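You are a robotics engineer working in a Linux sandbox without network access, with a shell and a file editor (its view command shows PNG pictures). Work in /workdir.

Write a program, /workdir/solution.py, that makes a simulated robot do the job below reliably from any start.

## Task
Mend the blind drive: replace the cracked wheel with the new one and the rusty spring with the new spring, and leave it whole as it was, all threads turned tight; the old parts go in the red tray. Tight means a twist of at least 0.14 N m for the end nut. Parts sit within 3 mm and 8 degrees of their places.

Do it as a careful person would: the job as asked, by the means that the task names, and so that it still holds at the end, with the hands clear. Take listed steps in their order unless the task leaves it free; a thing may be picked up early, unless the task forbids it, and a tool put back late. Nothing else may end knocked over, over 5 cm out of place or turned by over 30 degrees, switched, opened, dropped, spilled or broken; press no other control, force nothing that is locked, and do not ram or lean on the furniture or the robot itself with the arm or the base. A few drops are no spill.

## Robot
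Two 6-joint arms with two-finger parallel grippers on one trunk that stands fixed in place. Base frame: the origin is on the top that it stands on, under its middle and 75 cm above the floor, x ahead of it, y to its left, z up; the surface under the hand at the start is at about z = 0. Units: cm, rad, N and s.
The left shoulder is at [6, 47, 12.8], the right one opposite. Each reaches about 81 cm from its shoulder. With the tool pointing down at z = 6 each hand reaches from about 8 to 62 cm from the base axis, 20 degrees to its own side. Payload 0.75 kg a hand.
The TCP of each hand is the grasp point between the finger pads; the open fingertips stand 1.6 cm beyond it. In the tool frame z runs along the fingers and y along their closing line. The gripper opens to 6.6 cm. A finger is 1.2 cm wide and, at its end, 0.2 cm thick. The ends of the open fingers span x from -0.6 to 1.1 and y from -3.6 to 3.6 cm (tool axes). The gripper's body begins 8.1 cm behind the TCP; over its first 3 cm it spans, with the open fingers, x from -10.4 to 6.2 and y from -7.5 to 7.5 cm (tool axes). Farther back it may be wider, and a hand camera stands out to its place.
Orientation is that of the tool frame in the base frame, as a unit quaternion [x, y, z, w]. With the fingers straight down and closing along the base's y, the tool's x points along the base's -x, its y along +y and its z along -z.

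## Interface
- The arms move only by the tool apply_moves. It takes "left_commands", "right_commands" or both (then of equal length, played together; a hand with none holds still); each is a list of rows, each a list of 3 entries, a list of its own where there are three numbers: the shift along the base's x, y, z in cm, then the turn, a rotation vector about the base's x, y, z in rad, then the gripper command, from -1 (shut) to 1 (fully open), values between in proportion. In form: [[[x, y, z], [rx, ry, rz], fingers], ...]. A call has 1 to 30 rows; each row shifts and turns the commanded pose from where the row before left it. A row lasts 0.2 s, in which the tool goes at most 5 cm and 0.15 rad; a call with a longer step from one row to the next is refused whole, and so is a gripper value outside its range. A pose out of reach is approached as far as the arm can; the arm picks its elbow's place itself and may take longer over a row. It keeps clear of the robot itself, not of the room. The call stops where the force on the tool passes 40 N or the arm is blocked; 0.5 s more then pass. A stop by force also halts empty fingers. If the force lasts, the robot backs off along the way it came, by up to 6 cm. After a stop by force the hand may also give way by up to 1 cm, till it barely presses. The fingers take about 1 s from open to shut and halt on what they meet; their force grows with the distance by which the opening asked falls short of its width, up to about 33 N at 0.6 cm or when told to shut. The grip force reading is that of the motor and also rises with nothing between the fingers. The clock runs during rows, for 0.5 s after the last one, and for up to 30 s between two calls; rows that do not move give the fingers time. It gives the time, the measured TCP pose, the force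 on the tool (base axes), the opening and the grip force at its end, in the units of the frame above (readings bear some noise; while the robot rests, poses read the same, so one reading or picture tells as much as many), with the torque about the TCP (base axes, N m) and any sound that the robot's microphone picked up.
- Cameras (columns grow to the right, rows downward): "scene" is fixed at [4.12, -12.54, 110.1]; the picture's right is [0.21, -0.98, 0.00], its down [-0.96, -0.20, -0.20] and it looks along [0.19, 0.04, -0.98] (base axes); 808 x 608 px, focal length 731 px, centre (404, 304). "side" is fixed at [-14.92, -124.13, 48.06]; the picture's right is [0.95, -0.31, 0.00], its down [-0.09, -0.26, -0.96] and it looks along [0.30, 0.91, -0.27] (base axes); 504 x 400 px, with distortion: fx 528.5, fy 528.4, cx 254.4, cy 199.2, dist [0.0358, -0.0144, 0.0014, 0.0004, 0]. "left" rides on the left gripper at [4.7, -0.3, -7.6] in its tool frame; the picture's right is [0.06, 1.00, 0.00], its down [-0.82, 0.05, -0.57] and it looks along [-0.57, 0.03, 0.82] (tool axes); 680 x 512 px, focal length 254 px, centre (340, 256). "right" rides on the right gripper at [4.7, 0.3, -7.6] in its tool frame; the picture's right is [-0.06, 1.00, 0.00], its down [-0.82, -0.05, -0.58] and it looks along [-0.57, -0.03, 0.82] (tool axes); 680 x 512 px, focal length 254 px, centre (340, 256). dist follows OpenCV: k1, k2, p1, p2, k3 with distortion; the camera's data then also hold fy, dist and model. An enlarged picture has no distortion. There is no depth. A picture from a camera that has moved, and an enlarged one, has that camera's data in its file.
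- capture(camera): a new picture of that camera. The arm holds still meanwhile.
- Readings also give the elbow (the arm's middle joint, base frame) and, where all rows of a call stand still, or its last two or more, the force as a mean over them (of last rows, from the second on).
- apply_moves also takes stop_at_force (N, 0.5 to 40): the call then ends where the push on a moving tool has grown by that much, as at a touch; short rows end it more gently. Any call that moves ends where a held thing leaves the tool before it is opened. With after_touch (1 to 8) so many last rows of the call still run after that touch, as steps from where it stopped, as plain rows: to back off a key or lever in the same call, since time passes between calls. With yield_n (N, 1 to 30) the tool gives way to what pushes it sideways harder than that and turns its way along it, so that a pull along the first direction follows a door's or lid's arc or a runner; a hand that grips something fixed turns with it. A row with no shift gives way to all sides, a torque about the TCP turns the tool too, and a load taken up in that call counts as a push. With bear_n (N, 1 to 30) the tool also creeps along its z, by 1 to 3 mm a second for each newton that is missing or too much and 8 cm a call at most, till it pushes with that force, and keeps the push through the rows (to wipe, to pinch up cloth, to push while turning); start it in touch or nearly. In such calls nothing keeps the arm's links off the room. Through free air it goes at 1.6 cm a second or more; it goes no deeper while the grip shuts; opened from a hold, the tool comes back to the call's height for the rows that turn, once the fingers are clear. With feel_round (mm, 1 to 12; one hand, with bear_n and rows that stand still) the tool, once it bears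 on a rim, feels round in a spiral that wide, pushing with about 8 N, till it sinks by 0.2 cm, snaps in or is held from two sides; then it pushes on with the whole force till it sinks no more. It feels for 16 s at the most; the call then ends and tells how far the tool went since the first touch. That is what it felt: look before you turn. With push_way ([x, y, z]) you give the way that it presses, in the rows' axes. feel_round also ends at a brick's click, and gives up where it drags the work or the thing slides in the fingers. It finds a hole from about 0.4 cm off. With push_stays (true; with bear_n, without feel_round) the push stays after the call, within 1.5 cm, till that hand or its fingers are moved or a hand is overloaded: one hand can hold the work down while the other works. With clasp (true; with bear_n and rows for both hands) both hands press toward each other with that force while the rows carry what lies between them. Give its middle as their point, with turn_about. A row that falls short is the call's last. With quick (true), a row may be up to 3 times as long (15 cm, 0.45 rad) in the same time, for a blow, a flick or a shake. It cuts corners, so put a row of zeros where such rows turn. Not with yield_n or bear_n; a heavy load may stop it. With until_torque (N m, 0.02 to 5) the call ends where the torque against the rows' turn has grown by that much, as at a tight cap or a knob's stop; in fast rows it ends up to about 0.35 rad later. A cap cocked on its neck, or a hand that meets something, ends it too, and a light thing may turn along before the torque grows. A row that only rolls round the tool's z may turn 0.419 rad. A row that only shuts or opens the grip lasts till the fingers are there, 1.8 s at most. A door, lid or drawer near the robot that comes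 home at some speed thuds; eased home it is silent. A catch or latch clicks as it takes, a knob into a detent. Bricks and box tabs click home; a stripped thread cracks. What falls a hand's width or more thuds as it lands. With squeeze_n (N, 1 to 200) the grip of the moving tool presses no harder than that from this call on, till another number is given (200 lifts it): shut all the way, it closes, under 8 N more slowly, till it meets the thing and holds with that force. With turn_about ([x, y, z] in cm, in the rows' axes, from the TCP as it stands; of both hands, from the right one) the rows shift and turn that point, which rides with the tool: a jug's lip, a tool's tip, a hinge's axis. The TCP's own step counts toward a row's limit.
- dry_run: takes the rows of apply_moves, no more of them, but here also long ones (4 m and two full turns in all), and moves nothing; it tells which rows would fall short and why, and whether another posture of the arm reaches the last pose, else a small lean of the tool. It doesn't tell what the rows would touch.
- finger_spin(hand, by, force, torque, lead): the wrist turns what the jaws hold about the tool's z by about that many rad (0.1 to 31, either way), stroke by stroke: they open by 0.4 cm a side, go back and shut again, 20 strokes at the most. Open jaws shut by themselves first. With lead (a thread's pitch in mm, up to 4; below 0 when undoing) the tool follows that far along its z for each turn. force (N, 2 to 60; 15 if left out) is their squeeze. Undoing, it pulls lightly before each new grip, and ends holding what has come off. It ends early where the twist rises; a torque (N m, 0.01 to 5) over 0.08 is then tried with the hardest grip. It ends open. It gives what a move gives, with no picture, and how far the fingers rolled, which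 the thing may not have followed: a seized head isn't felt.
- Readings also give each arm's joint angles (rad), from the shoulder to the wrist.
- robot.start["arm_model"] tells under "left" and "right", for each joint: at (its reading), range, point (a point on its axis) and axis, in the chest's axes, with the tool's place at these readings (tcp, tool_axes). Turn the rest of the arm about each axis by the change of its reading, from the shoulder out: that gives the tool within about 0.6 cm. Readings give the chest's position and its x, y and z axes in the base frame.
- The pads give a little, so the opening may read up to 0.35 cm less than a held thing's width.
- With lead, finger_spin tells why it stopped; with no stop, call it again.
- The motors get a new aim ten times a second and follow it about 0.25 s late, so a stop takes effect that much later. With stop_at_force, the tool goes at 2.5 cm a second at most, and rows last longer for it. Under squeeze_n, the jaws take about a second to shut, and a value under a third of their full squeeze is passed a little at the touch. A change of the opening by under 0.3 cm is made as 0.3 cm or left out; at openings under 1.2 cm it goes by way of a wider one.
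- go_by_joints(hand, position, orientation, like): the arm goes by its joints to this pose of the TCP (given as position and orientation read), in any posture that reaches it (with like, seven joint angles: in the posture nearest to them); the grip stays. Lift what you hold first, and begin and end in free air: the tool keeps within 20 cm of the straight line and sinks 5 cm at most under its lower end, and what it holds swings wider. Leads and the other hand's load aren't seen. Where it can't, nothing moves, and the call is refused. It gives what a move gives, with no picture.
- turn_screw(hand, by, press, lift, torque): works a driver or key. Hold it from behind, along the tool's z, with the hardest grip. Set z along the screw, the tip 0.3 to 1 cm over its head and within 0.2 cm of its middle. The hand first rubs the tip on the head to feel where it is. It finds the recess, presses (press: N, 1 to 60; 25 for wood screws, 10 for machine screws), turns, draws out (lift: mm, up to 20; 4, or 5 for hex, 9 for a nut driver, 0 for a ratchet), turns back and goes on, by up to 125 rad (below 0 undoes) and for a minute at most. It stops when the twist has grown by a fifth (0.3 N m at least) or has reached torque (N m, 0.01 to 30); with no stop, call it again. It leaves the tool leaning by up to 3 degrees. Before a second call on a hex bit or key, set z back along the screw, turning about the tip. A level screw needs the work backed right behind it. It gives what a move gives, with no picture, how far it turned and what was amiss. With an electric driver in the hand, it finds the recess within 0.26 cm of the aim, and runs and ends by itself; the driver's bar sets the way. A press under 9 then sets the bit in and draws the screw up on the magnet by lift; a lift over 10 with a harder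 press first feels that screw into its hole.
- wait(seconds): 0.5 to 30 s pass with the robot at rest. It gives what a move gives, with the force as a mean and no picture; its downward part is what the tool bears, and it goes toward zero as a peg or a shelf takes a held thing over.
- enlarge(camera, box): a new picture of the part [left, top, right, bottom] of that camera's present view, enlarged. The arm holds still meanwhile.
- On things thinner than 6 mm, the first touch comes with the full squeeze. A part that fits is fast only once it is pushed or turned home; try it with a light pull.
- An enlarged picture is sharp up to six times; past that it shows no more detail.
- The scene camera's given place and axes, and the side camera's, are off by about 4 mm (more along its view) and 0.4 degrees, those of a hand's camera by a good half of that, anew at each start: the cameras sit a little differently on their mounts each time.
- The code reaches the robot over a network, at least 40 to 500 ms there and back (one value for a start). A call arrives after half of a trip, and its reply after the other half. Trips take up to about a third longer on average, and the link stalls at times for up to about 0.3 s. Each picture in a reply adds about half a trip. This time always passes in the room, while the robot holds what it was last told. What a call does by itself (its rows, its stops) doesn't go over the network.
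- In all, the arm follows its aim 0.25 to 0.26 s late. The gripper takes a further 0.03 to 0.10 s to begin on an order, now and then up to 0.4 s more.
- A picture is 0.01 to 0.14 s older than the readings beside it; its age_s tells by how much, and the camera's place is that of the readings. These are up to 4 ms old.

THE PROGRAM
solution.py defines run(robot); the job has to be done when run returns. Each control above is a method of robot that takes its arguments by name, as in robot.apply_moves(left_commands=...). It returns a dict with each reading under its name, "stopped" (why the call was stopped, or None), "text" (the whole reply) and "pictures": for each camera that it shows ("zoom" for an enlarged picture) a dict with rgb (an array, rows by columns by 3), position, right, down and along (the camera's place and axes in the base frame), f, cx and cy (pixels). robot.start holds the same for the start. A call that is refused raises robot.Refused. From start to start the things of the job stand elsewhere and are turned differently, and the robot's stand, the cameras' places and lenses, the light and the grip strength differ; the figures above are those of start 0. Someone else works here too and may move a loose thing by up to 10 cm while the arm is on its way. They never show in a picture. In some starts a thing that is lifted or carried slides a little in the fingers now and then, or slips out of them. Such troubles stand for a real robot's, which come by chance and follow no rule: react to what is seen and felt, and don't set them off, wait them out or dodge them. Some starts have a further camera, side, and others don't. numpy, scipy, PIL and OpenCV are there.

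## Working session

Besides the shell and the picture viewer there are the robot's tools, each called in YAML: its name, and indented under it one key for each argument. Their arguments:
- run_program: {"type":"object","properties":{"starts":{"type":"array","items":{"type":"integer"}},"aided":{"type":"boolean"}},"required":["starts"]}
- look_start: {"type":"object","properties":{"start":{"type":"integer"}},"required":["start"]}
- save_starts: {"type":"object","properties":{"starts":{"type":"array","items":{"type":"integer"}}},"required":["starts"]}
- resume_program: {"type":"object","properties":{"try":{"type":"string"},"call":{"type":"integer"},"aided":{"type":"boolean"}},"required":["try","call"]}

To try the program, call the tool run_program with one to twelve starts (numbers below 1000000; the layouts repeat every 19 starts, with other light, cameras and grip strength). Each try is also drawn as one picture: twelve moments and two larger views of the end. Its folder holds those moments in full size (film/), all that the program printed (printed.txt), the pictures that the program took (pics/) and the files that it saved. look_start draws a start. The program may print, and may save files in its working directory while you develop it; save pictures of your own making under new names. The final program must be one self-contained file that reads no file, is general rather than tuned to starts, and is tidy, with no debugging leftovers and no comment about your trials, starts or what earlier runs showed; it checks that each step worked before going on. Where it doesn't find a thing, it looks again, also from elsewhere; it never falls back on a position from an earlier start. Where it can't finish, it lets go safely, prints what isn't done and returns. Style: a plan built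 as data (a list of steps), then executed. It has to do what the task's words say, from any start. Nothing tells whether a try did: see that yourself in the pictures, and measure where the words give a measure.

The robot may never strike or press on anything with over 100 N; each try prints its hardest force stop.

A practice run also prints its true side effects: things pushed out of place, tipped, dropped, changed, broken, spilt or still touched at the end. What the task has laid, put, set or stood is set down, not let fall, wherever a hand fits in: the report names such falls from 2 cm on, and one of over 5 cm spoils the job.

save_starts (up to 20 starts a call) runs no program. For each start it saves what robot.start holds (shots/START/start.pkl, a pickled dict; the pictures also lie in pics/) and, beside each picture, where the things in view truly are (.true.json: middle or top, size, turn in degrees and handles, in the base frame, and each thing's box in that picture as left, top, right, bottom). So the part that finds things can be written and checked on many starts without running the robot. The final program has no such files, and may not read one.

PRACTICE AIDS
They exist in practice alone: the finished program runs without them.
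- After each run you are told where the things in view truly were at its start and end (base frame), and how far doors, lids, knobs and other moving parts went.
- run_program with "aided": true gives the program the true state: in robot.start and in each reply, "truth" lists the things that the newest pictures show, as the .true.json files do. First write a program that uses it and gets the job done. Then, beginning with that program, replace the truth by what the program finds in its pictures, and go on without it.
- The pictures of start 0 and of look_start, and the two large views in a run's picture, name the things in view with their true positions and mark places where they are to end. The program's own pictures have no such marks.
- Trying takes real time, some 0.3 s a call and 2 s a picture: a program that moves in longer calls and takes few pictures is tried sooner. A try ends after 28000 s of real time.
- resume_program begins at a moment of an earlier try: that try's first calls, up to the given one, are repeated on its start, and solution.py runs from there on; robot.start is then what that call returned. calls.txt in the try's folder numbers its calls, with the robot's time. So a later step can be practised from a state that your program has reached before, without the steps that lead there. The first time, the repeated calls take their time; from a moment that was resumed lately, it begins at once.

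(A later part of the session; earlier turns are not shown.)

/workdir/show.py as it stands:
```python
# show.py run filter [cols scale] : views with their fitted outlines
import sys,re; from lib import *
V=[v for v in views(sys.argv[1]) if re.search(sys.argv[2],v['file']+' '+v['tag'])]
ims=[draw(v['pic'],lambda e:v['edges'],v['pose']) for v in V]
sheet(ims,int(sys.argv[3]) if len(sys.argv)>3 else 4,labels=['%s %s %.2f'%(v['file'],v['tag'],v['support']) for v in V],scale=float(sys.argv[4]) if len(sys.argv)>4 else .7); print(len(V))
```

run_program:
  starts: [22,2]

```text
start 22: the program ran to its end; ended at 1076 s after 507 calls; force stops 2, the hardest at 59 N; side effects: rack was pushed out of place; picture: runs/014_start22/film.png
truly, at the start (base frame, cm): blind bracket block middle [25.2, -4.0, 5.8], turned -97.0 degrees; chain guard middle [25.2, -4.0, 3.9], turned -97.0 degrees; new wheel middle [10.6, 21.8, 1.3], turned 131.0 degrees; new spring middle [28.8, 20.2, 1.5], turned -161.0 degrees; tube adapter middle [25.2, -4.0, 6.5], turned -97.0 degrees; brass collar middle [25.2, -4.0, 8.7], turned -97.0 degrees; end nut middle [25.2, -4.0, 10.0], turned -97.0 degrees; cracked wheel middle [25.2, -4.0, 4.7], turned -97.0 degrees; red tray top [20.2, -26.7, 1.0], turned -93.0 degrees; red tray middle [20.2, -26.7, 1.7], turned -93.0 degrees; green work board middle [28.5, 1.0, 0.3], turned -93.0 degrees; blind drive leaflet middle [57.2, 0.4, 13.3], turned -91.0 degrees; square bowl middle [41.4, 52.4, 17.1], turned -83.0 degrees; square bowl middle [50.1, -49.4, 2.2], turned -100.0 degrees
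truly, at the end (base frame, cm): blind bracket block middle [25.2, -4.0, 5.8], turned -97.0 degrees; chain guard middle [25.2, -4.0, 3.9], turned -97.0 degrees; new wheel middle [25.2, -4.0, 4.7], turned -145.0 degrees; new spring middle [17.4, -13.8, 1.5], turned -42.0 degrees; tube adapter middle [19.9, 8.6, 2.4], turned -88.0 degrees; brass collar middle [21.3, -15.7, 1.1], turned -88.0 degrees; end nut middle [15.9, -15.6, 1.3], turned -119.0 degrees; cracked wheel middle [19.8, -28.8, 2.3], turned -91.0 degrees; rusty spring middle [20.4, -23.4, 1.9], turned -94.0 degrees; red tray top [20.3, -26.6, 1.0], turned -93.0 degrees; square bowl middle [49.1, 52.4, 17.1], turned -69.0 degrees; red tray middle [20.3, -26.6, 1.7], turned -93.0 degrees; square bowl middle [50.1, -49.4, 2.2], turned -100.0 degrees; wire rack middle [53.5, 60.2, 8.6], turned -79.0 degrees; red towel middle [1.6, 69.0, 2.1], its own corners [[4.6, 74.1, 0.1], [6.0, 62.7, 0.1], [1.4, 65.2, 3.7], [-1.1, 79.6, 0.1]], 27% lying open
[0 0s] end nut pin -> table
[5 10s] end nut pin -> table
[6 10s] end nut pin -> table
[77 160s] end nut hand -> table
[90 194s] brass collar pin -> table
[103 222s] brass collar hand -> table
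[114 240s] tube adapter pin -> table
[127 264s] tube adapter hand -> table
[138 282s] rusty spring pin -> tray
[151 307s] rusty spring hand -> tray
[163 327s] cracked wheel pin -> tray
[181 369s] cracked wheel hand -> tray
[193 391s] new wheel unknown -> pin
[200 410s] new wheel table -> pin
[211 429s] new wheel hand -> pin
[222 448s] new wheel table -> pin
[231 472s] new wheel hand -> pin
[255 513s] new wheel likely pin -> pin
[257 514s] new spring unknown -> pin
new spring: the left arm was stopped: it fell short
[267 542s] new spring unknown -> pin
[271 551s] new spring table -> pin
[279 564s] new spring hand -> pin
[291 586s] new spring table -> pin
[303 614s] new spring hand -> pin
new spring: it caught on the pin
[331 664s] new spring hand -> pin
[364 718s] new spring likely pin -> pin
new spring: it is not on the pin
[370 731s] new spring unknown -> pin
   STOP 412 stopped in row 10 (left hand): the force on the tool passed its limit at 59 N (the readings are from after the stop); the commanded pose is now the measured one
new spring: the left arm was stopped: stopped in row 10 (left hand): the force on the tool passed its limit at 59 N (the readings are from after the stop); the commanded pose is now the measured one
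[415 849s] new spring unknown -> pin
   STOP 429 stopped in row 9 (left hand): the force on the tool passed its limit at 46 N (the readings are from after the stop); the commanded pose is now the measured one
new spring: the left arm was stopped: stopped in row 9 (left hand): the force on the tool passed its limit at 46 N (the readings are from after the stop); the commanded pose is now the measured one
[432 889s] new spring unknown -> pin
new spring: the left arm was stopped: it fell short
[442 911s] new spring unknown -> pin
new spring: the left arm was stopped: it fell short
[452 935s] new spring unknown -> pin
new spring: the new spring is nowhere to be seen
gave up on the new spring. Not done: fit the new spring; put the tube adapter back; put the brass collar back; put the end nut back; turn the end nut tight.

start 2: the program ran to its end; ended at 992 s after 491 calls; force stops 0; side effects: none; picture: runs/014_start2/film.png
truly, at the start (base frame, cm): blind bracket block middle [35.8, 11.5, 5.8], turned -60.0 degrees; chain guard middle [35.8, 11.5, 3.9], turned -60.0 degrees; new wheel middle [24.5, 36.4, 1.9], turned -25.0 degrees; new spring middle [37.1, 25.7, 1.5], turned 153.0 degrees; tube adapter middle [35.8, 11.5, 6.5], turned -60.0 degrees; brass collar middle [35.8, 11.5, 8.7], turned -60.0 degrees; end nut middle [35.8, 11.5, 10.0], turned -60.0 degrees; cracked wheel middle [35.8, 11.5, 4.7], turned -60.0 degrees; red tray top [24.4, -17.3, 1.0], turned -93.0 degrees; red tray middle [24.4, -17.3, 1.7], turned -93.0 degrees; green work board middle [33.1, 10.2, 0.3], turned -93.0 degrees; blind drive leaflet middle [62.3, 10.6, 13.3], turned -91.0 degrees; square bowl middle [52.4, 59.6, 17.1], turned -63.0 degrees
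truly, at the end (base frame, cm): blind bracket block middle [35.4, 11.9, 5.8], turned -60.0 degrees; chain guard middle [35.5, 11.9, 3.9], turned -60.0 degrees; new wheel middle [35.5, 11.9, 4.7], turned -55.0 degrees; new spring middle [35.5, 11.8, 6.9], turned -178.0 degrees; tube adapter middle [35.5, 11.9, 6.5], turned -91.0 degrees; brass collar middle [35.4, 11.9, 8.8], turned -92.0 degrees; end nut middle [35.4, 11.9, 10.0], turned -137.0 degrees; cracked wheel middle [24.1, -19.6, 2.3], turned -65.0 degrees; rusty spring middle [24.8, -13.9, 1.9], turned -96.0 degrees; red tray top [24.4, -17.2, 1.0], turned -94.0 degrees; square bowl middle [52.4, 59.6, 17.1], turned -63.0 degrees; red tray middle [24.4, -17.2, 1.7], turned -94.0 degrees; square bowl middle [48.6, 72.1, 17.2], turned -81.0 degrees; square bowl middle [59.1, -34.7, 2.2], turned -58.0 degrees; wire rack middle [55.5, 67.9, 8.6], turned -75.0 degrees; green work board middle [33.0, 10.2, 0.3], turned -93.0 degrees
[0 0s] end nut pin -> table
[5 10s] end nut pin -> table
[6 10s] end nut pin -> table
[77 162s] end nut hand -> table
[89 189s] brass collar pin -> table
[101 211s] brass collar hand -> table
[114 235s] tube adapter pin -> table
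[128 261s] tube adapter hand -> table
[139 281s] rusty spring pin -> tray
[152 304s] rusty spring hand -> tray
[164 328s] rusty spring table -> tray
[176 358s] rusty spring hand -> tray
[188 380s] cracked wheel pin -> tray
[205 423s] cracked wheel hand -> tray
[216 442s] cracked wheel table -> tray
[225 467s] cracked wheel hand -> tray
[237 489s] new wheel unknown -> pin
[241 499s] new wheel table -> pin
[249 513s] new wheel hand -> pin
[273 555s] new wheel likely pin -> pin
[275 556s] new spring unknown -> pin
[279 568s] new spring table -> pin
[290 587s] new spring hand -> pin
[311 623s] new spring likely pin -> pin
[313 624s] tube adapter table -> pin
[321 641s] tube adapter hand -> pin
[343 677s] tube adapter likely pin -> pin
[345 679s] brass collar table -> pin
[353 697s] brass collar hand -> pin
[372 729s] brass collar likely pin -> pin
[374 730s] end nut table -> pin
[382 747s] end nut hand -> pin
[397 771s] end nut likely pin -> pin
[399 773s] end nut pin -> tight
   STOP 467 stopped in row 22 (left hand): the torque grew by the amount asked; the commanded pose is now the measured one
The blind drive is mended.
```

View /workdir/runs/014_start22/film.png

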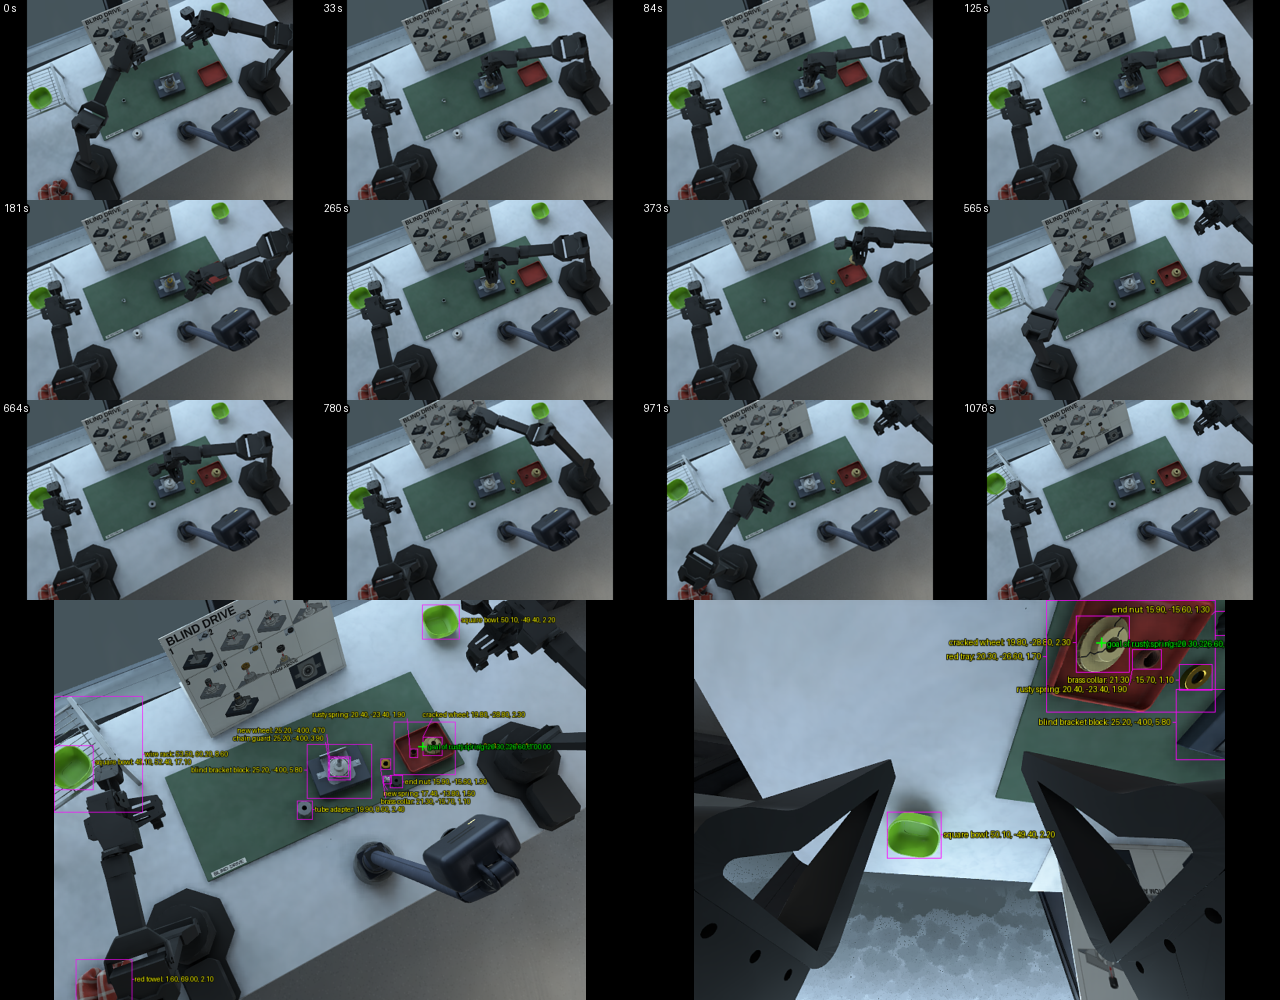

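```bash
cd /workdir; awk '/new spring unknown/{f=1} f' runs/014_start22/trace.txt | cut -c1-160 | head -190; python3 show.py 014_start22 'new spring' 6 .47
```

```text
[257] ===== new spring unknown -> pin
[258] r move [ 27.74 -43.7   21.  ]  miss [-2.9 -1.   2.3  0.1 -0.8 -0.1] F [-0.  0. -3.] open 6.61
[260] l move [28.21 20.16  7.  ]  miss [ 1.2 -0.8 -2.7  0.5  0.4  0.3] F [ 1. -0.  0.] open 6.58
[261]    see new spring inspect 0.01 1 at [30.93 19.86  0.67] tilt [ 0. -0.] off [27.2 -3.1  0.9  0.   0.  -0. ]
[262] l move [14.92 30.39  7.  ]  miss [-0.9  1.7  1.1 -0.3 -0.   0.5] F [0. 0. 2.] open 6.58
[263]    see new spring inspect 0.24 40 at [15.82 33.01  0.26] tilt [-0.  0.] off [ 8.9 26.3 -3.5 -0.  -0.   0. ]
[264] l move [13.32 41.88  7.  ]  miss [ 0.   0.1 34.2 -0.  -0.2 -0.3] F [-0. -1.  1.] open 6.58
[265] l fingers (np.float64(6.6),) 6.58
[267] l move [13.34 41.88 16.5 ] touch miss [ 0.5 -1.4  0.3 -0.4 -0.8 -0. ] F [-2.  0. -2.] open 6.58
[267] ===== new spring unknown -> pin
[268] l move [27.76 43.72 21.  ]  miss [ 0.6 -0.6 -3.8  0.   0.4 -0.2] F [-2.  1. -2.] open 6.58
[270] l move [33.51 18.76  7.  ]  miss [ 1.  -1.8  1.5 -0.1 -0.3  0. ] F [ 1. -0.  2.] open 6.58
[271]    see new spring inspect 0.67 115 at [34.31 18.67  0.39] tilt [-0.1  0.2] off [ 8.  -1.  -2.2 -0.2 -0.1 -0. ]
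[271] ===== new spring table -> pin
[272] l move [34.31 18.67  7.  ]  miss [-0.8  0.8 -0.3  0.4  0.1  0. ] F [-2.  2.  1.] open 6.58
[273]    see new spring inspect 0.70 120 at [34.32 18.69  0.38] tilt [-0.2  0.2] off [ 0.1  0.2 -0.  -0.2 -0.2  0. ]
[274] l move [34.32 18.69  4.31]  miss [ 0.5 -0.1 -1.   0.1  0.1  0.2] F [-0. -1.  2.] open 3.08
[275] l move [34.32 18.69  3.41]  miss [ 1.3 -0.1 -0.2  0.1  0.1  0.1] F [1. 0. 2.] open 3.08
[276] l move [34.32 18.69  2.81]  miss [ 0.5  0.3 -0.1  0.3  0.   0.1] F [ 1. -1.  2.] open 3.08
[277] l move [34.32 18.69  2.51]  miss [-0.2  0.2 -0.7  0.2  0.  -0.1] F [ 1. -1.  2.] open 3.08
[278] l fingers (0,) 1.68
[279] l move [34.22 18.66  6.41]  miss [ 0.7 -0.3  0.9 -0.1 -0.1 -0.1] F [-1.  0. -2.] open 1.68
[279] ===== new spring hand -> pin
[280]    spot [35.6 -0.4  0.6]
[281] l move [35.58 -0.4   7.13]  miss [-0.2  0.9 -1.6 -0.   0.3 -0.3] F [ 2. -1.  2.] open 1.68
[282] l move [35.58 -0.4   3.63]  miss [-0.   1.5 -2.8  0.3  0.3 -0.4] F [0. 0. 2.] open 1.68
[283] l move [35.58 -0.4   2.73] touch miss [ 0.   1.2 -1.2 -0.   0.1  0.1] F [ 2. -2.  1.] open 1.68
[284] l move [35.58 -0.4   2.43] touch miss [ 1.1 -0.4  2.4 -0.4 -0.3  0.1] F [-3.  5.  0.] open 1.68
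[285] l move [35.58 -0.4   2.13] touch miss [ 1.6 -1.6  3.  -0.9 -0.5  0. ] F [ 1. -1.  2.] open 1.68
[286] l move [35.58 -0.4   1.83] touch miss [ 1.6 -2.1  5.5 -0.5 -0.3 -0. ] F [-3.  5.  3.] open 1.68
[288] l fingers (3.0,) 2.97
[289] l move [35.79 -0.8   4.57]  miss [ 0.3 -0.1 -3.5  0.1 -0.  -0.1] F [ 0. -0. -3.] open 2.97
[290] l move [35.78 -0.72  7.  ]  miss [-0.2  0.7 -2.   0.   0.2  0.2] F [-3.  4. -2.] open 6.58
[291]    see new spring inspect 0.65 111 at [35.9  -0.8   0.38] tilt [-0.4  0.2] off [ 1.2 -0.8 -0.4 -0.2 -0.4 -0. ]
[291] ===== new spring table -> pin
[292] l move [27.76 43.72 21.  ]  miss [-1.   0.1  6.3 -0.1 -1.8 -0.2] F [ 3. -2.  2.] open 6.58
[293] r move [35.9 -0.8  7. ]  miss [ -2.   -1.9 -12.5  -1.3   1.2   0. ] F [-2. -2.  1.] open 6.61
[294]    see new spring inspect 0.69 118 at [35.73 -0.46  0.45] tilt [-0.3  0. ] off [-1.7  3.4  0.7 -0.  -0.3 -0. ]
[295] r move [35.73 -0.46  4.38]  miss [ 2.  -0.4 -1.9  0.   0.   0.2] F [2. 2. 2.] open 3.11
[296] r move [35.73 -0.46  3.48]  miss [ 0.4 -0.2  1.1  0.2 -0.2  0.3] F [0. 2. 1.] open 3.11
[297] r move [35.73 -0.46  2.88]  miss [-1.1  0.3  1.3  0.2 -0.1 -0.2] F [-0. -0.  1.] open 3.11
[298] r move [35.73 -0.46  2.58]  miss [ 2.3  0.3  0.9  0.2 -0.1 -0.2] F [-4. -5. -1.] open 3.11
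[299] r move [35.73 -0.46  2.58]  miss [-0.9  0.8  0.9 -0.2  0.3 -0.2] F [ 1.  1. -2.] open 3.11
[300] r move [35.73 -0.46  2.58]  miss [ 0.2  1.5  1.1  0.1 -0.1 -0.1] F [3. 4. 0.] open 3.11
[301] r move [35.73 -0.46  2.58]  miss [-0.6  0.7 -1.3 -0.1  0.1 -0. ] F [ 4.  6. -0.] open 3.11
[302] r fingers (0,) 1.68
[303] r move [35.75 -0.54  6.46]  miss [-0.4 -0.4 -5.6 -0.4  0.2  0.1] F [ 0.  1. -2.] open 1.68
[303] ===== new spring hand -> pin
[304] r move [24.76 -3.98 16.38]  miss [-1.6 -1.7  2.4  0.7 -0.4 -0.1] F [2. 3. 0.] open 1.68
[305]    see block 0.89 320 at [24.81 -3.99  0.62] tilt [-0.1 -0.4] off [ 0.4 -0.7  0.2  0.4 -0.1 -0. ]
[305]    see new spring see_in_hand 0.57 77 at [24.56 -3.58 13.71] tilt [-0.1 -0.8] off [ 0.7  5.9 -4.   0.3  0.2  0. ]
[306] r move [24.68 -4.57 15.1 ]  miss [ 0.2  0.4 -1.9  0.1 -0.3  0.2] F [-1.  0.  2.] open 1.68
[307] r move [24.68 -4.57 14.5 ]  miss [ 0.3  0.2  0.8  0.2 -0.3  0. ] F [-1.  1.  1.] open 1.68
[308]    see block 0.95 248 at [24.75 -3.98  0.62] tilt [-0.1 -0.5] off [-0.1 -0.4  0.2  0.5 -0.1  0.1]
[308]    see new spring see_in_hand 0.60 88 at [24.74 -3.91 10.96] tilt [-0.4 -0. ] off [ 0.3  1.5 -2.1  0.  -0.2 -0. ]
[309] r move [24.66 -4.73 15.01]  miss [ 0.7  0.4 -1.2 -0.1 -0.  -0. ] F [-1.  0. -2.] open 1.68
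[310] r move [24.66 -4.73 14.81]  miss [-0.4 -0.4  2.3  0.6 -0.1 -0.2] F [3. 5. 0.] open 1.68
[311] r move [24.66 -4.73 14.71]  miss [-0.4 -0.3 -0.6 -0.3  0.4 -0. ] F [-2. -5. -2.] open 1.68
[312] r move [24.66 -4.73 13.96] touch miss [-0.4  0.   0.9 -0.1  0.2 -0. ] F [2. 1. 1.] open 1.68
[313] r move [24.66 -4.73 13.28] touch miss [-0.2  0.4  1.2  0.3 -0.  -0. ] F [0. 1. 2.] open 1.68
[314] r move [24.66 -4.73 12.6 ] touch miss [-0.4  0.5  1.3  0.2  0.1 -0.2] F [0. 1. 5.] open 1.68
[315] r move [24.65 -4.73 11.92] touch miss [ 0.1  0.6  6.7  0.6 -0.  -0.1] F [-0.  1. 12.] open 1.68
[316] r move [24.73 -4.77 12.99] touch miss [-1.4 -0.8 -0.3 -0.3  0.3 -0.2] F [-3. -4. -0.] open 1.68
[317] r move [24.73 -4.77 12.34] touch miss [-1.  -0.1  2.5  0.2  0.1  0. ] F [-2. -0.  8.] open 1.68
[318] r move [24.73 -4.77 11.73] touch miss [-0.6  0.5  8.4  0.3 -0.1  0.2] F [-1. -1. 12.] open 1.68
[319] r move [24.61 -4.65 12.97] touch miss [ 0.4 -0.8 -0.4 -0.2  0.2 -0. ] F [-2. -5. -2.] open 1.68
[320] r move [24.61 -4.65 12.32] touch miss [ 0.8 -0.4  1.6  0.2  0.1  0. ] F [2. 2. 8.] open 1.68
[321] r move [24.61 -4.65 11.71] touch miss [ 0.9  0.   7.3  0.6 -0.  -0.1] F [ 1. -1. 14.] open 1.68
[322] r move [24.64 -4.82 12.84] touch miss [-0.7 -1.2  0.8 -0.2  0.2 -0. ] F [ 1. -1. -3.] open 1.68
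[323] r move [24.64 -4.82 12.31] touch miss [-0.6 -1.2  1.3  0.1  0.  -0.3] F [-1. -1.  5.] open 1.68
[324] r move [24.63 -4.82 11.7 ] touch miss [-0.4 -0.9  7.3  0.2 -0.1  0.1] F [-1. -4. 14.] open 1.68
[325] r move [24.71 -4.66 12.84] touch miss [-0.4 -0.8  0.3 -0.   0.  -0. ] F [-2. -6. -1.] open 1.68
[326] r move [24.71 -4.66 12.12] touch miss [-0.2 -0.5  3.2  0.2 -0.1  0. ] F [ 0. -0.  9.] open 1.68
[327] r move [24.71 -4.66 11.37] touch miss [ 0.3 -0.2  8.9  0.5 -0.3  0. ] F [-1. -2. 13.] open 1.68
[328] r move [24.56 -4.74 12.67] touch miss [-0.8 -2.2 -1.8 -0.6  0.1 -0.2] F [-1. -4. -2.] open 1.68
[329] r move [24.56 -4.74 11.83] touch miss [-0.6 -1.9  4.4 -0.1 -0.1  0. ] F [ 0. -1. 11.] open 1.68
[330] r fingers (0,) 1.68
[331] r move [24.51 -4.91 16.5 ] touch miss [-0.5 -0.7  1.  -0.1  0.  -0.1] F [-0. -0. -2.] open 1.68
[331] ===== new spring hand -> pin
[332] r move [24.32 -4.59 18.  ]  miss [-0.4 -1.1  0.8 -0.3  0.3 -0.2] F [-2. -6. -3.] open 1.68
[333]    see block 0.93 294 at [24.78 -3.99  0.61] tilt [-0.2 -0.4] off [ 0.  -0.3  0.1  0.4 -0.2  0. ]
[333]    see new spring see_in_hand 0.58 80 at [24.36 -4.49 14.74] tilt [0.3 0.4] off [-2.6 -3.4  2.6  0.  -0.  -0. ]
[334] r move [24.57 -4.25 15.55]  miss [ 0.4  0.1  0.3 -0.   0.2  0.1] F [1. 0. 2.] open 1.68
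[335] r move [24.57 -4.25 14.95]  miss [ 0.3  0.4 -0.4 -0.   0.2  0.1] F [ 0. -0.  2.] open 1.68
[336]    see block 0.94 265 at [24.71 -4.02  0.61] tilt [ 0.  -0.3] off [-0.2 -0.4  0.1  0.3  0.   0.1]
[336]    see new spring see_in_hand 0.52 81 at [25.21 -3.5  11.27] tilt [-0.   0.3] off [ 4.8  5.2  2.2 -0.1 -0.2  0. ]
[337] r move [24.11 -4.78 15.02]  miss [-0.5  0.1  0.2 -0.3 -0.   0. ] F [3. 6. 0.] open 1.68
[338] r move [24.11 -4.78 14.82]  miss [ 0.8 -1.1 -0.4  0.3  0.   0. ] F [2. 4. 0.] open 1.68
[339] r move [24.11 -4.78 14.72]  miss [ 0.8 -1.1 -1.1  0.   0.1  0. ] F [-3. -5. -2.] open 1.68
[340] r move [24.11 -4.78 14.72]  miss [ 0.2 -0.   0.3  0.1  0.  -0.1] F [-2. -5. -1.] open 1.68
[341] r move [24.11 -4.78 14.06] touch miss [ 0.5  0.5  0.2  0.1  0.  -0.1] F [-0. -1.  1.] open 1.68
[342] r move [24.1  -4.78 13.37] touch miss [-0.3  1.   0.4  0.3 -0.   0.1] F [ 0. -0.  2.] open 1.68
[343] r move [24.1  -4.78 12.67] touch miss [-0.6  0.4 -1.2  0.1  0.1 -0. ] F [-0.  1.  1.] open 1.68
[344] r move [24.1  -4.78 11.98] touch miss [-0.4  0.9  2.7  0.3 -0.   0. ] F [-0.  0. 11.] open 1.68
[345] r move [24.1  -4.78 11.28] touch miss [-0.2  1.   7.6  0.7 -0.2  0. ] F [-1. -2. 10.] open 1.68
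[346] r move [24.19 -4.82 12.46] touch miss [-1.2  1.5 -0.5  0.1  0.   0.1] F [-3. -6. -2.] open 1.68
[347] r move [24.19 -4.82 11.78] touch miss [-0.9  1.9  2.7  0.4 -0.1 -0.1] F [ 0. -0.  8.] open 1.68
[348] r move [24.19 -4.82 11.15] touch miss [-0.4  2.   6.5  0.7 -0.1  0. ] F [-0. -1. 12.] open 1.68
[349] r move [24.06 -4.7  12.21] touch miss [-1.5  0.8 -0.9  0.1  0.1 -0. ] F [-2. -4. -0.] open 1.68
[350] r move [24.06 -4.7  11.38] touch miss [-1.2  1.3  3.9  0.4 -0.1  0. ] F [-1.  0. 11.] open 1.68
[351] r move [24.09 -4.87 12.18] touch miss [-1.5  1.   0.7  0.1  0.  -0. ] F [-0.  1. -2.] open 1.68
[352] r move [24.09 -4.87 11.66] touch miss [-1.3  1.8  0.7  0.3 -0.1  0. ] F [-1. -2.  2.] open 1.68
[353] r move [24.09 -4.87 11.07] touch miss [-1.1  1.8  4.9  0.3 -0.1  0. ] F [-1.  0. 10.] open 1.68
[354] r move [24.17 -4.72 11.97] touch miss [-1.5  1.4 -1.6 -0.   0.1 -0. ] F [-2. -4. -2.] open 1.68
[355] r move [24.17 -4.72 11.17] touch miss [-0.6  2.5  4.9  0.8 -0.3  0. ] F [ 0.  0. 11.] open 1.68
[356] r move [24.02 -4.8  12.08] touch miss [ 0.9  1.2 -0.5  0.  -0.  -0. ] F [-0. -0. -3.] open 1.68
[357] r move [24.02 -4.8  11.31] touch miss [-0.9  1.2  1.6  0.1 -0.1 -0.1] F [1. 2. 4.] open 1.68
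[358] r move [24.01 -4.8  10.6 ] touch miss [-1.3  0.7  0.8 -0.1 -0.   0.1] F [-0.  0.  1.] open 1.68
[359] r move [24.02 -4.8   9.89] touch miss [-1.4  0.5  0.2 -0.1 -0.   0.1] F [-0.  0.  0.] open 1.68
[360] r move [24.02 -4.8   9.61] touch miss [-1.6  0.1  1.1 -0.  -0.1  0.2] F [-2. -2.  3.] open 1.68
[361] r move [24.02 -4.8   9.3 ] touch miss [-1.7  0.   3.9 -0.  -0.1  0. ] F [-2. -1.  9.] open 1.68
[363] r fingers (3.0,) 2.97
[364] r move [23.91 -4.73 13.51]  miss [-0.6  0.5  1.2 -0.3 -0.1 -0.3] F [ 1. -0. -2.] open 2.97
[364] ===== new spring likely pin -> pin
[365] r move [24.74 -4.04 14.11]  miss [-2.   0.7  0.7  0.2 -0.1  0.2] F [-2. -5. -0.] open 6.58
[366]    see block 0.94 397 at [24.73 -3.99  0.59] tilt [0.1 0.2] off [ 0.1  0.8 -0.1 -0.2  0.1 -0. ]
[366]    see new spring see_on_pin 0.39 52 at [24.16 -4.03  6.1 ] tilt [ 0.2 -0.1] off [-3.2 -0.3  0.5  0.1  0.2 -0. ]
[367] r move [24.75 -3.98 14.11]  miss [-0.  -0.3 -0.6  0.3 -0.2 -0.1] F [-0.  1.  2.] open 6.58
[368]    see block 0.91 406 at [24.82 -3.99  0.59] tilt [-0.1  0.2] off [ 0.6  0.2 -0.1 -0.2 -0.1 -0. ]
[368]    see new spring see_on_pin 0.29 39 at [24.63 -4.07  5.52] tilt [-0.1 -0.1] off [ 0.8 -0.8  1.7  0.1 -0.1 -0. ]
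[369] r fingers (np.float64(6.6),) 6.58
[370] r move [24.75 -4.03 16.5 ] touch miss [ 0.2 -0.9 -1.1 -0.  -0.1  0.1] F [ 0.  0. -3.] open 6.58
[370] ===== new spring unknown -> pin
[371] r move [ 27.74 -43.7   21.  ]  miss [-3.2 -0.6  3.9  0.1 -0.9  0.1] F [-1. -0. -3.] open 6.58
[373] l move [14.95 30.41  7.  ]  miss [ 1.8  0.4 -0.7  0.6  0.2  0. ] F [ 1. -0.  1.] open 6.58
[374]    see new spring inspect 0.22 38 at [15.86 33.01  0.37] tilt [-0.1  0.1] off [ 9.1 26.  -2.3 -0.1 -0.1 -0. ]
[375] l move [15.67 34.84  7.  ]  miss [ 0.4 -0.6 -1.1 -0.2 -0.1  0.2] F [ 0. -1.  1.] open 6.58
[376]    see new spring inspect 0.21 35 at [15.89 37.05  0.68] tilt [0.  0.2] off [ 3.9 19.5  0.6 -0.2  0.   0. ]
[377] l move [27.76 43.72 21.  ]  miss [-1.4  0.9 -1.7  0.   0.2 -0.2] F [-2. -0. -2.] open 6.58
[379] r move [ 16.52 -13.54   7.  ]  miss [-1.   0.8 -7.1 -1.   0.3  0.1] F [0. 1. 2.] open 6.58
[380]    see new spring inspect 0.41 70 at [ 17.18 -13.78   0.45] tilt [-0.1  0.1] off [ 6.6 -2.4 -1.3 -0.1 -0.1 -0. ]
[381] r move [ 27.74 -43.7   21.  ]  miss [ 0.1  0.5 -1.1 -0.1 -0.3 -0. ] F [-2. -1. -2.] open 6.58
[382] l move [32.76 38.73 22.  ]  miss [1.5 1.8 1.4 0.3 0.1 0.3] F [-2.  1. -2.] open 6.58
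[384] l move [21.14 23.45 22.  ]  miss [-2.7  0.1  0.4 -0.1 -0.   0.3] F [-2.  3. -3.] open 6.58
[386] l move [27.76 43.72 21.  ]  miss [ 1.8 -0.3 -0.4 -0.1 -0.  -0.1] F [-3. -0. -3.] open 6.58
[387] r move [ 50.08 -10.8    7.  ]  miss [ 0.4  1.5 -0.5  0.  -0.   0.1] F [-7. -5.  1.] open 6.58
[388]    see new spring inspect 0.18 31 at [ 51.98 -11.16   1.19] tilt [0.2 0. ] off [19.  -3.6  4.1 -0.   0.2  0. ]
[389] r move [ 25.44 -30.81   7.  ]  miss [-2.5 -0.9  0.3  0.3 -0.   0.2] F [ 0. -0.  2.] open 6.58
[390]    see new spring inspect 0.21 35 at [ 24.02 -32.22   1.26] tilt [-0.   0.1] off [-14.2 -14.1   5.3  -0.1  -0.    0. ]
[391] r move [ 29.52 -31.43   7.  ]  miss [-0.2 -2.1  0.  -0.   0.1 -0.1] F [0. 1. 2.] open 6.58
[392]    see new spring inspect 0.04 7 at [ 27.76 -33.68   0.53] tilt [-0. -0.] off [-17.6 -22.5  -0.5   0.   -0.    0. ]
[393] r move [ 27.74 -43.7   21.  ]  miss [-0.4  0.7  2.  -0.1 -0.6 -0.1] F [-0.  0. -3.] open 6.58
[394] l move [29.78  9.98 22.  ]  miss [-1.4 -0.7  1.1  0.4  0.1  0.4] F [-3.  5. -3.] open 6.58
[396] l move [27.76 43.72 21.  ]  miss [-4.2 -2.3  1.4 -0.2 -0.6 -0.5] F [ 3. -1.  2.] open 6.58
[397] r move [ 43.13 -43.28   7.  ]  miss [-1.9 -1.9 -3.9 -0.2  0.5  0.1] F [1. 0. 2.] open 6.58
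[398]    see new spring inspect 0.04 7 at [ 45.66 -46.25   0.34] tilt [ 0. -0.] off [ 25.3 -29.7   0.6   0.    0.    0. ]
[399] r move [ 43.35 -48.54   7.  ]  miss [ 0.9 -0.1 -0.1 -0.1  0.2  0.5] F [1. 2. 1.] open 6.58
[400]    see new spring inspect 0.04 7 at [ 45.14 -51.31   0.86] tilt [ 0. -0.] off [ 17.9 -27.7   1.2   0.    0.   -0. ]
[401] r move [ 39.21 -32.26   7.  ]  miss [ 0.3 -0.7 -1.2  0.1 -0.1  0.5] F [1. 0. 0.] open 6.58
[402]    see new spring inspect 0.13 22 at [ 40.21 -34.33   0.63] tilt [0.  0.1] off [ 10.  -20.7   0.2  -0.1   0.   -0. ]
[403] r move [ 27.74 -43.7   21.  ]  miss [ 0.1  0.7  5.2 -0.1 -0.8  0.1] F [3. 1. 1.] open 6.58
[404] l move [45.63 27.87 22.  ]  miss [ 4.4  0.4 -5.9  0.4  0.7  0.5] F [-5.  2. -3.] open 6.58
[406] l move [27.76 43.72 21.  ]  miss [-1.7  2.5  1.8 -0.1 -0.8  0.3] F [ 3. -1.  2.] open 6.58
[407] r move [ 32.74 -38.72  22.  ]  miss [-1.   0.1 -4.7 -0.4  0.8  0. ] F [-4. -1. -2.] open 6.58
[409] r move [ 21.12 -23.43  22.  ]  miss [ 2.5  0.8 -1.5 -0.1  0.1 -0. ] F [-3. -3. -3.] open 6.58
[411] r move [ 27.74 -43.7   21.  ]  miss [ 0.9 -1.9 -0.3 -0.5 -0.2 -0.1] F [-3.  0. -2.] open 6.58
[412] l move [37.93 40.48  7.  ]  miss [11.6 -0.5 86.7  0.2 -3.9 -0.1] F [-0.  0.  2.] open 6.58
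[413] l fingers (np.float64(6.6),) 6.58
[415] l move [39.05 40.42 16.5 ] touch miss [-1.2  0.2 -2.8  0.   0.2  0.1] F [-1. -0. -2.] open 6.58
[415] ===== new spring unknown -> pin
[416] l move [27.76 43.72 21.  ]  miss [-1.  -3.6  0.4  0.1 -0.3  0.1] F [ 4. -2.  2.] open 6.58
[418] l move [14.94 30.41  7.  ]  miss [ 1.2  1.2 -1.9  0.4  0.2 -0.4] F [ 0. -1.  1.] open 6.58
[419]    see new spring inspect 0.23 39 at [15.85 33.02  0.26] tilt [ 0. -0.] off [ 9.1 26.1 -3.4  0.   0.   0. ]
[420] l move [15.67 34.84  7.  ]  miss [ 1.   1.6 -0.5 -0.1  0.   0.3] F [-0. -0.  1.] open 6.58
[421]    see new spring inspect 0.19 32 at [16.07 35.72  0.47] tilt [-0.1 -0. ] off [ 5.6  6.2 -1.5  0.  -0.1  0. ]
[422] l move [27.76 43.72 21.  ]  miss [ 1.3  1.1 -0.1 -0.  -0.1  0.3] F [-3. -0. -2.] open 6.58
[424] r move [ 16.47 -13.48   7.  ]  miss [-1.4 -0.9 -2.1 -0.3  0.1  0.5] F [0. 2. 2.] open 6.58
[425]    see new spring inspect 0.46 78 at [ 17.47 -13.43  -0.33] tilt [-0.  -0.2] off [10.   0.5 -9.2  0.2 -0.  -0. ]
[426] r move [ 27.74 -43.7   21.  ]  miss [-2.   0.1 -1.9 -0.2 -0.2  0.3] F [-1.  1. -1.] open 6.58
[427] l move [32.76 38.73 22.  ]  miss [-0.6  2.   0.2 -0.1  0.3  0.5] F [-3.  1. -2.] open 6.58
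[429] l move [39.5  43.28  7.  ]  miss [11.4  0.9 85.9  0.6 -5.1 -0.3] F [ 1. -1.  3.] open 6.58
[430] l fingers (np.float64(6.6),) 6.58
[432] l move [40.59 43.36 16.5 ] touch miss [-0.2 -0.5  1.3  0.   0.1  0. ] F [ 0.  1. -2.] open 6.58
[432] ===== new spring unknown -> pin
[433] l move [27.76 43.72 21.  ]  miss [-2.3 -1.3 -0.9 -0.2 -0.5 -0.1] F [3. 0. 2.] open 6.58
[435] l move [14.92 30.41  7.  ]  miss [ 1.6 -2.5  1.9  0.1 -0.1 -0.2] F [ 1. -1.  2.] open 6.58
[436]    see new spring inspect 0.21 35 at [15.83 33.01  0.47] tilt [-0.  -0.1] off [ 9.1 26.  -1.3  0.1 -0.   0. ]
[437] l move [15.67 34.84  7.  ]  miss [-0.3 -0.  -1.5 -0.1  0.   0. ] F [ 0. -0.  2.] open 6.58
[438]    see new spring inspect 0.22 37 at [15.79 32.31  0.46] tilt [-0.   0.2] off [  2.9 -27.9  -1.6  -0.2  -0.    0. ]
[439] l move [10.75 39.46  7.  ]  miss [ 1.3  0.5 35.1  0.3  0.2 -0.3] F [1. 0. 3.] open 6.58
[440] l fingers (np.float64(6.6),) 6.58
[442] l move [10.87 39.52 16.5 ] touch miss [ 0.1 -0.3  2.1 -0.4 -0.4  0. ] F [-0.  1. -2.] open 6.58
[442] ===== new spring unknown -> pin
[443] l move [27.76 43.72 21.  ]  miss [0.3 0.7 1.1 0.  0.3 0.1] F [-2.  0. -2.] open 6.58
[445] l move [14.93 30.41  7.  ]  miss [-1.8  0.2 -0.1  0.3  0.1 -0.2] F [1. 0. 1.] open 6.58
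[446]    see new spring inspect 0.20 34 at [15.82 33.03  0.29] tilt [ 0.  -0.1] off [ 8.8 26.1 -3.2  0.1  0.   0. ]
[447] l move [15.66 34.83  7.  ]  miss [ 2.5 -0.5 -0.8 -0.1 -0.1  0.2] F [-1. -1.  2.] open 6.58
[448]    see new spring inspect 0.19 32 at [16.07 35.69  0.47] tilt [-0.1  0. ] off [ 5.7  5.9 -1.5 -0.  -0.1 -0. ]
[449] l move [13.48 42.14  7.  ]  miss [ 0.1  1.1 35.1 -0.1  0.2 -0.1] F [ 0. -0.  2.] open 6.58
[450] l fingers (np.float64(6.6),) 6.58
39
```

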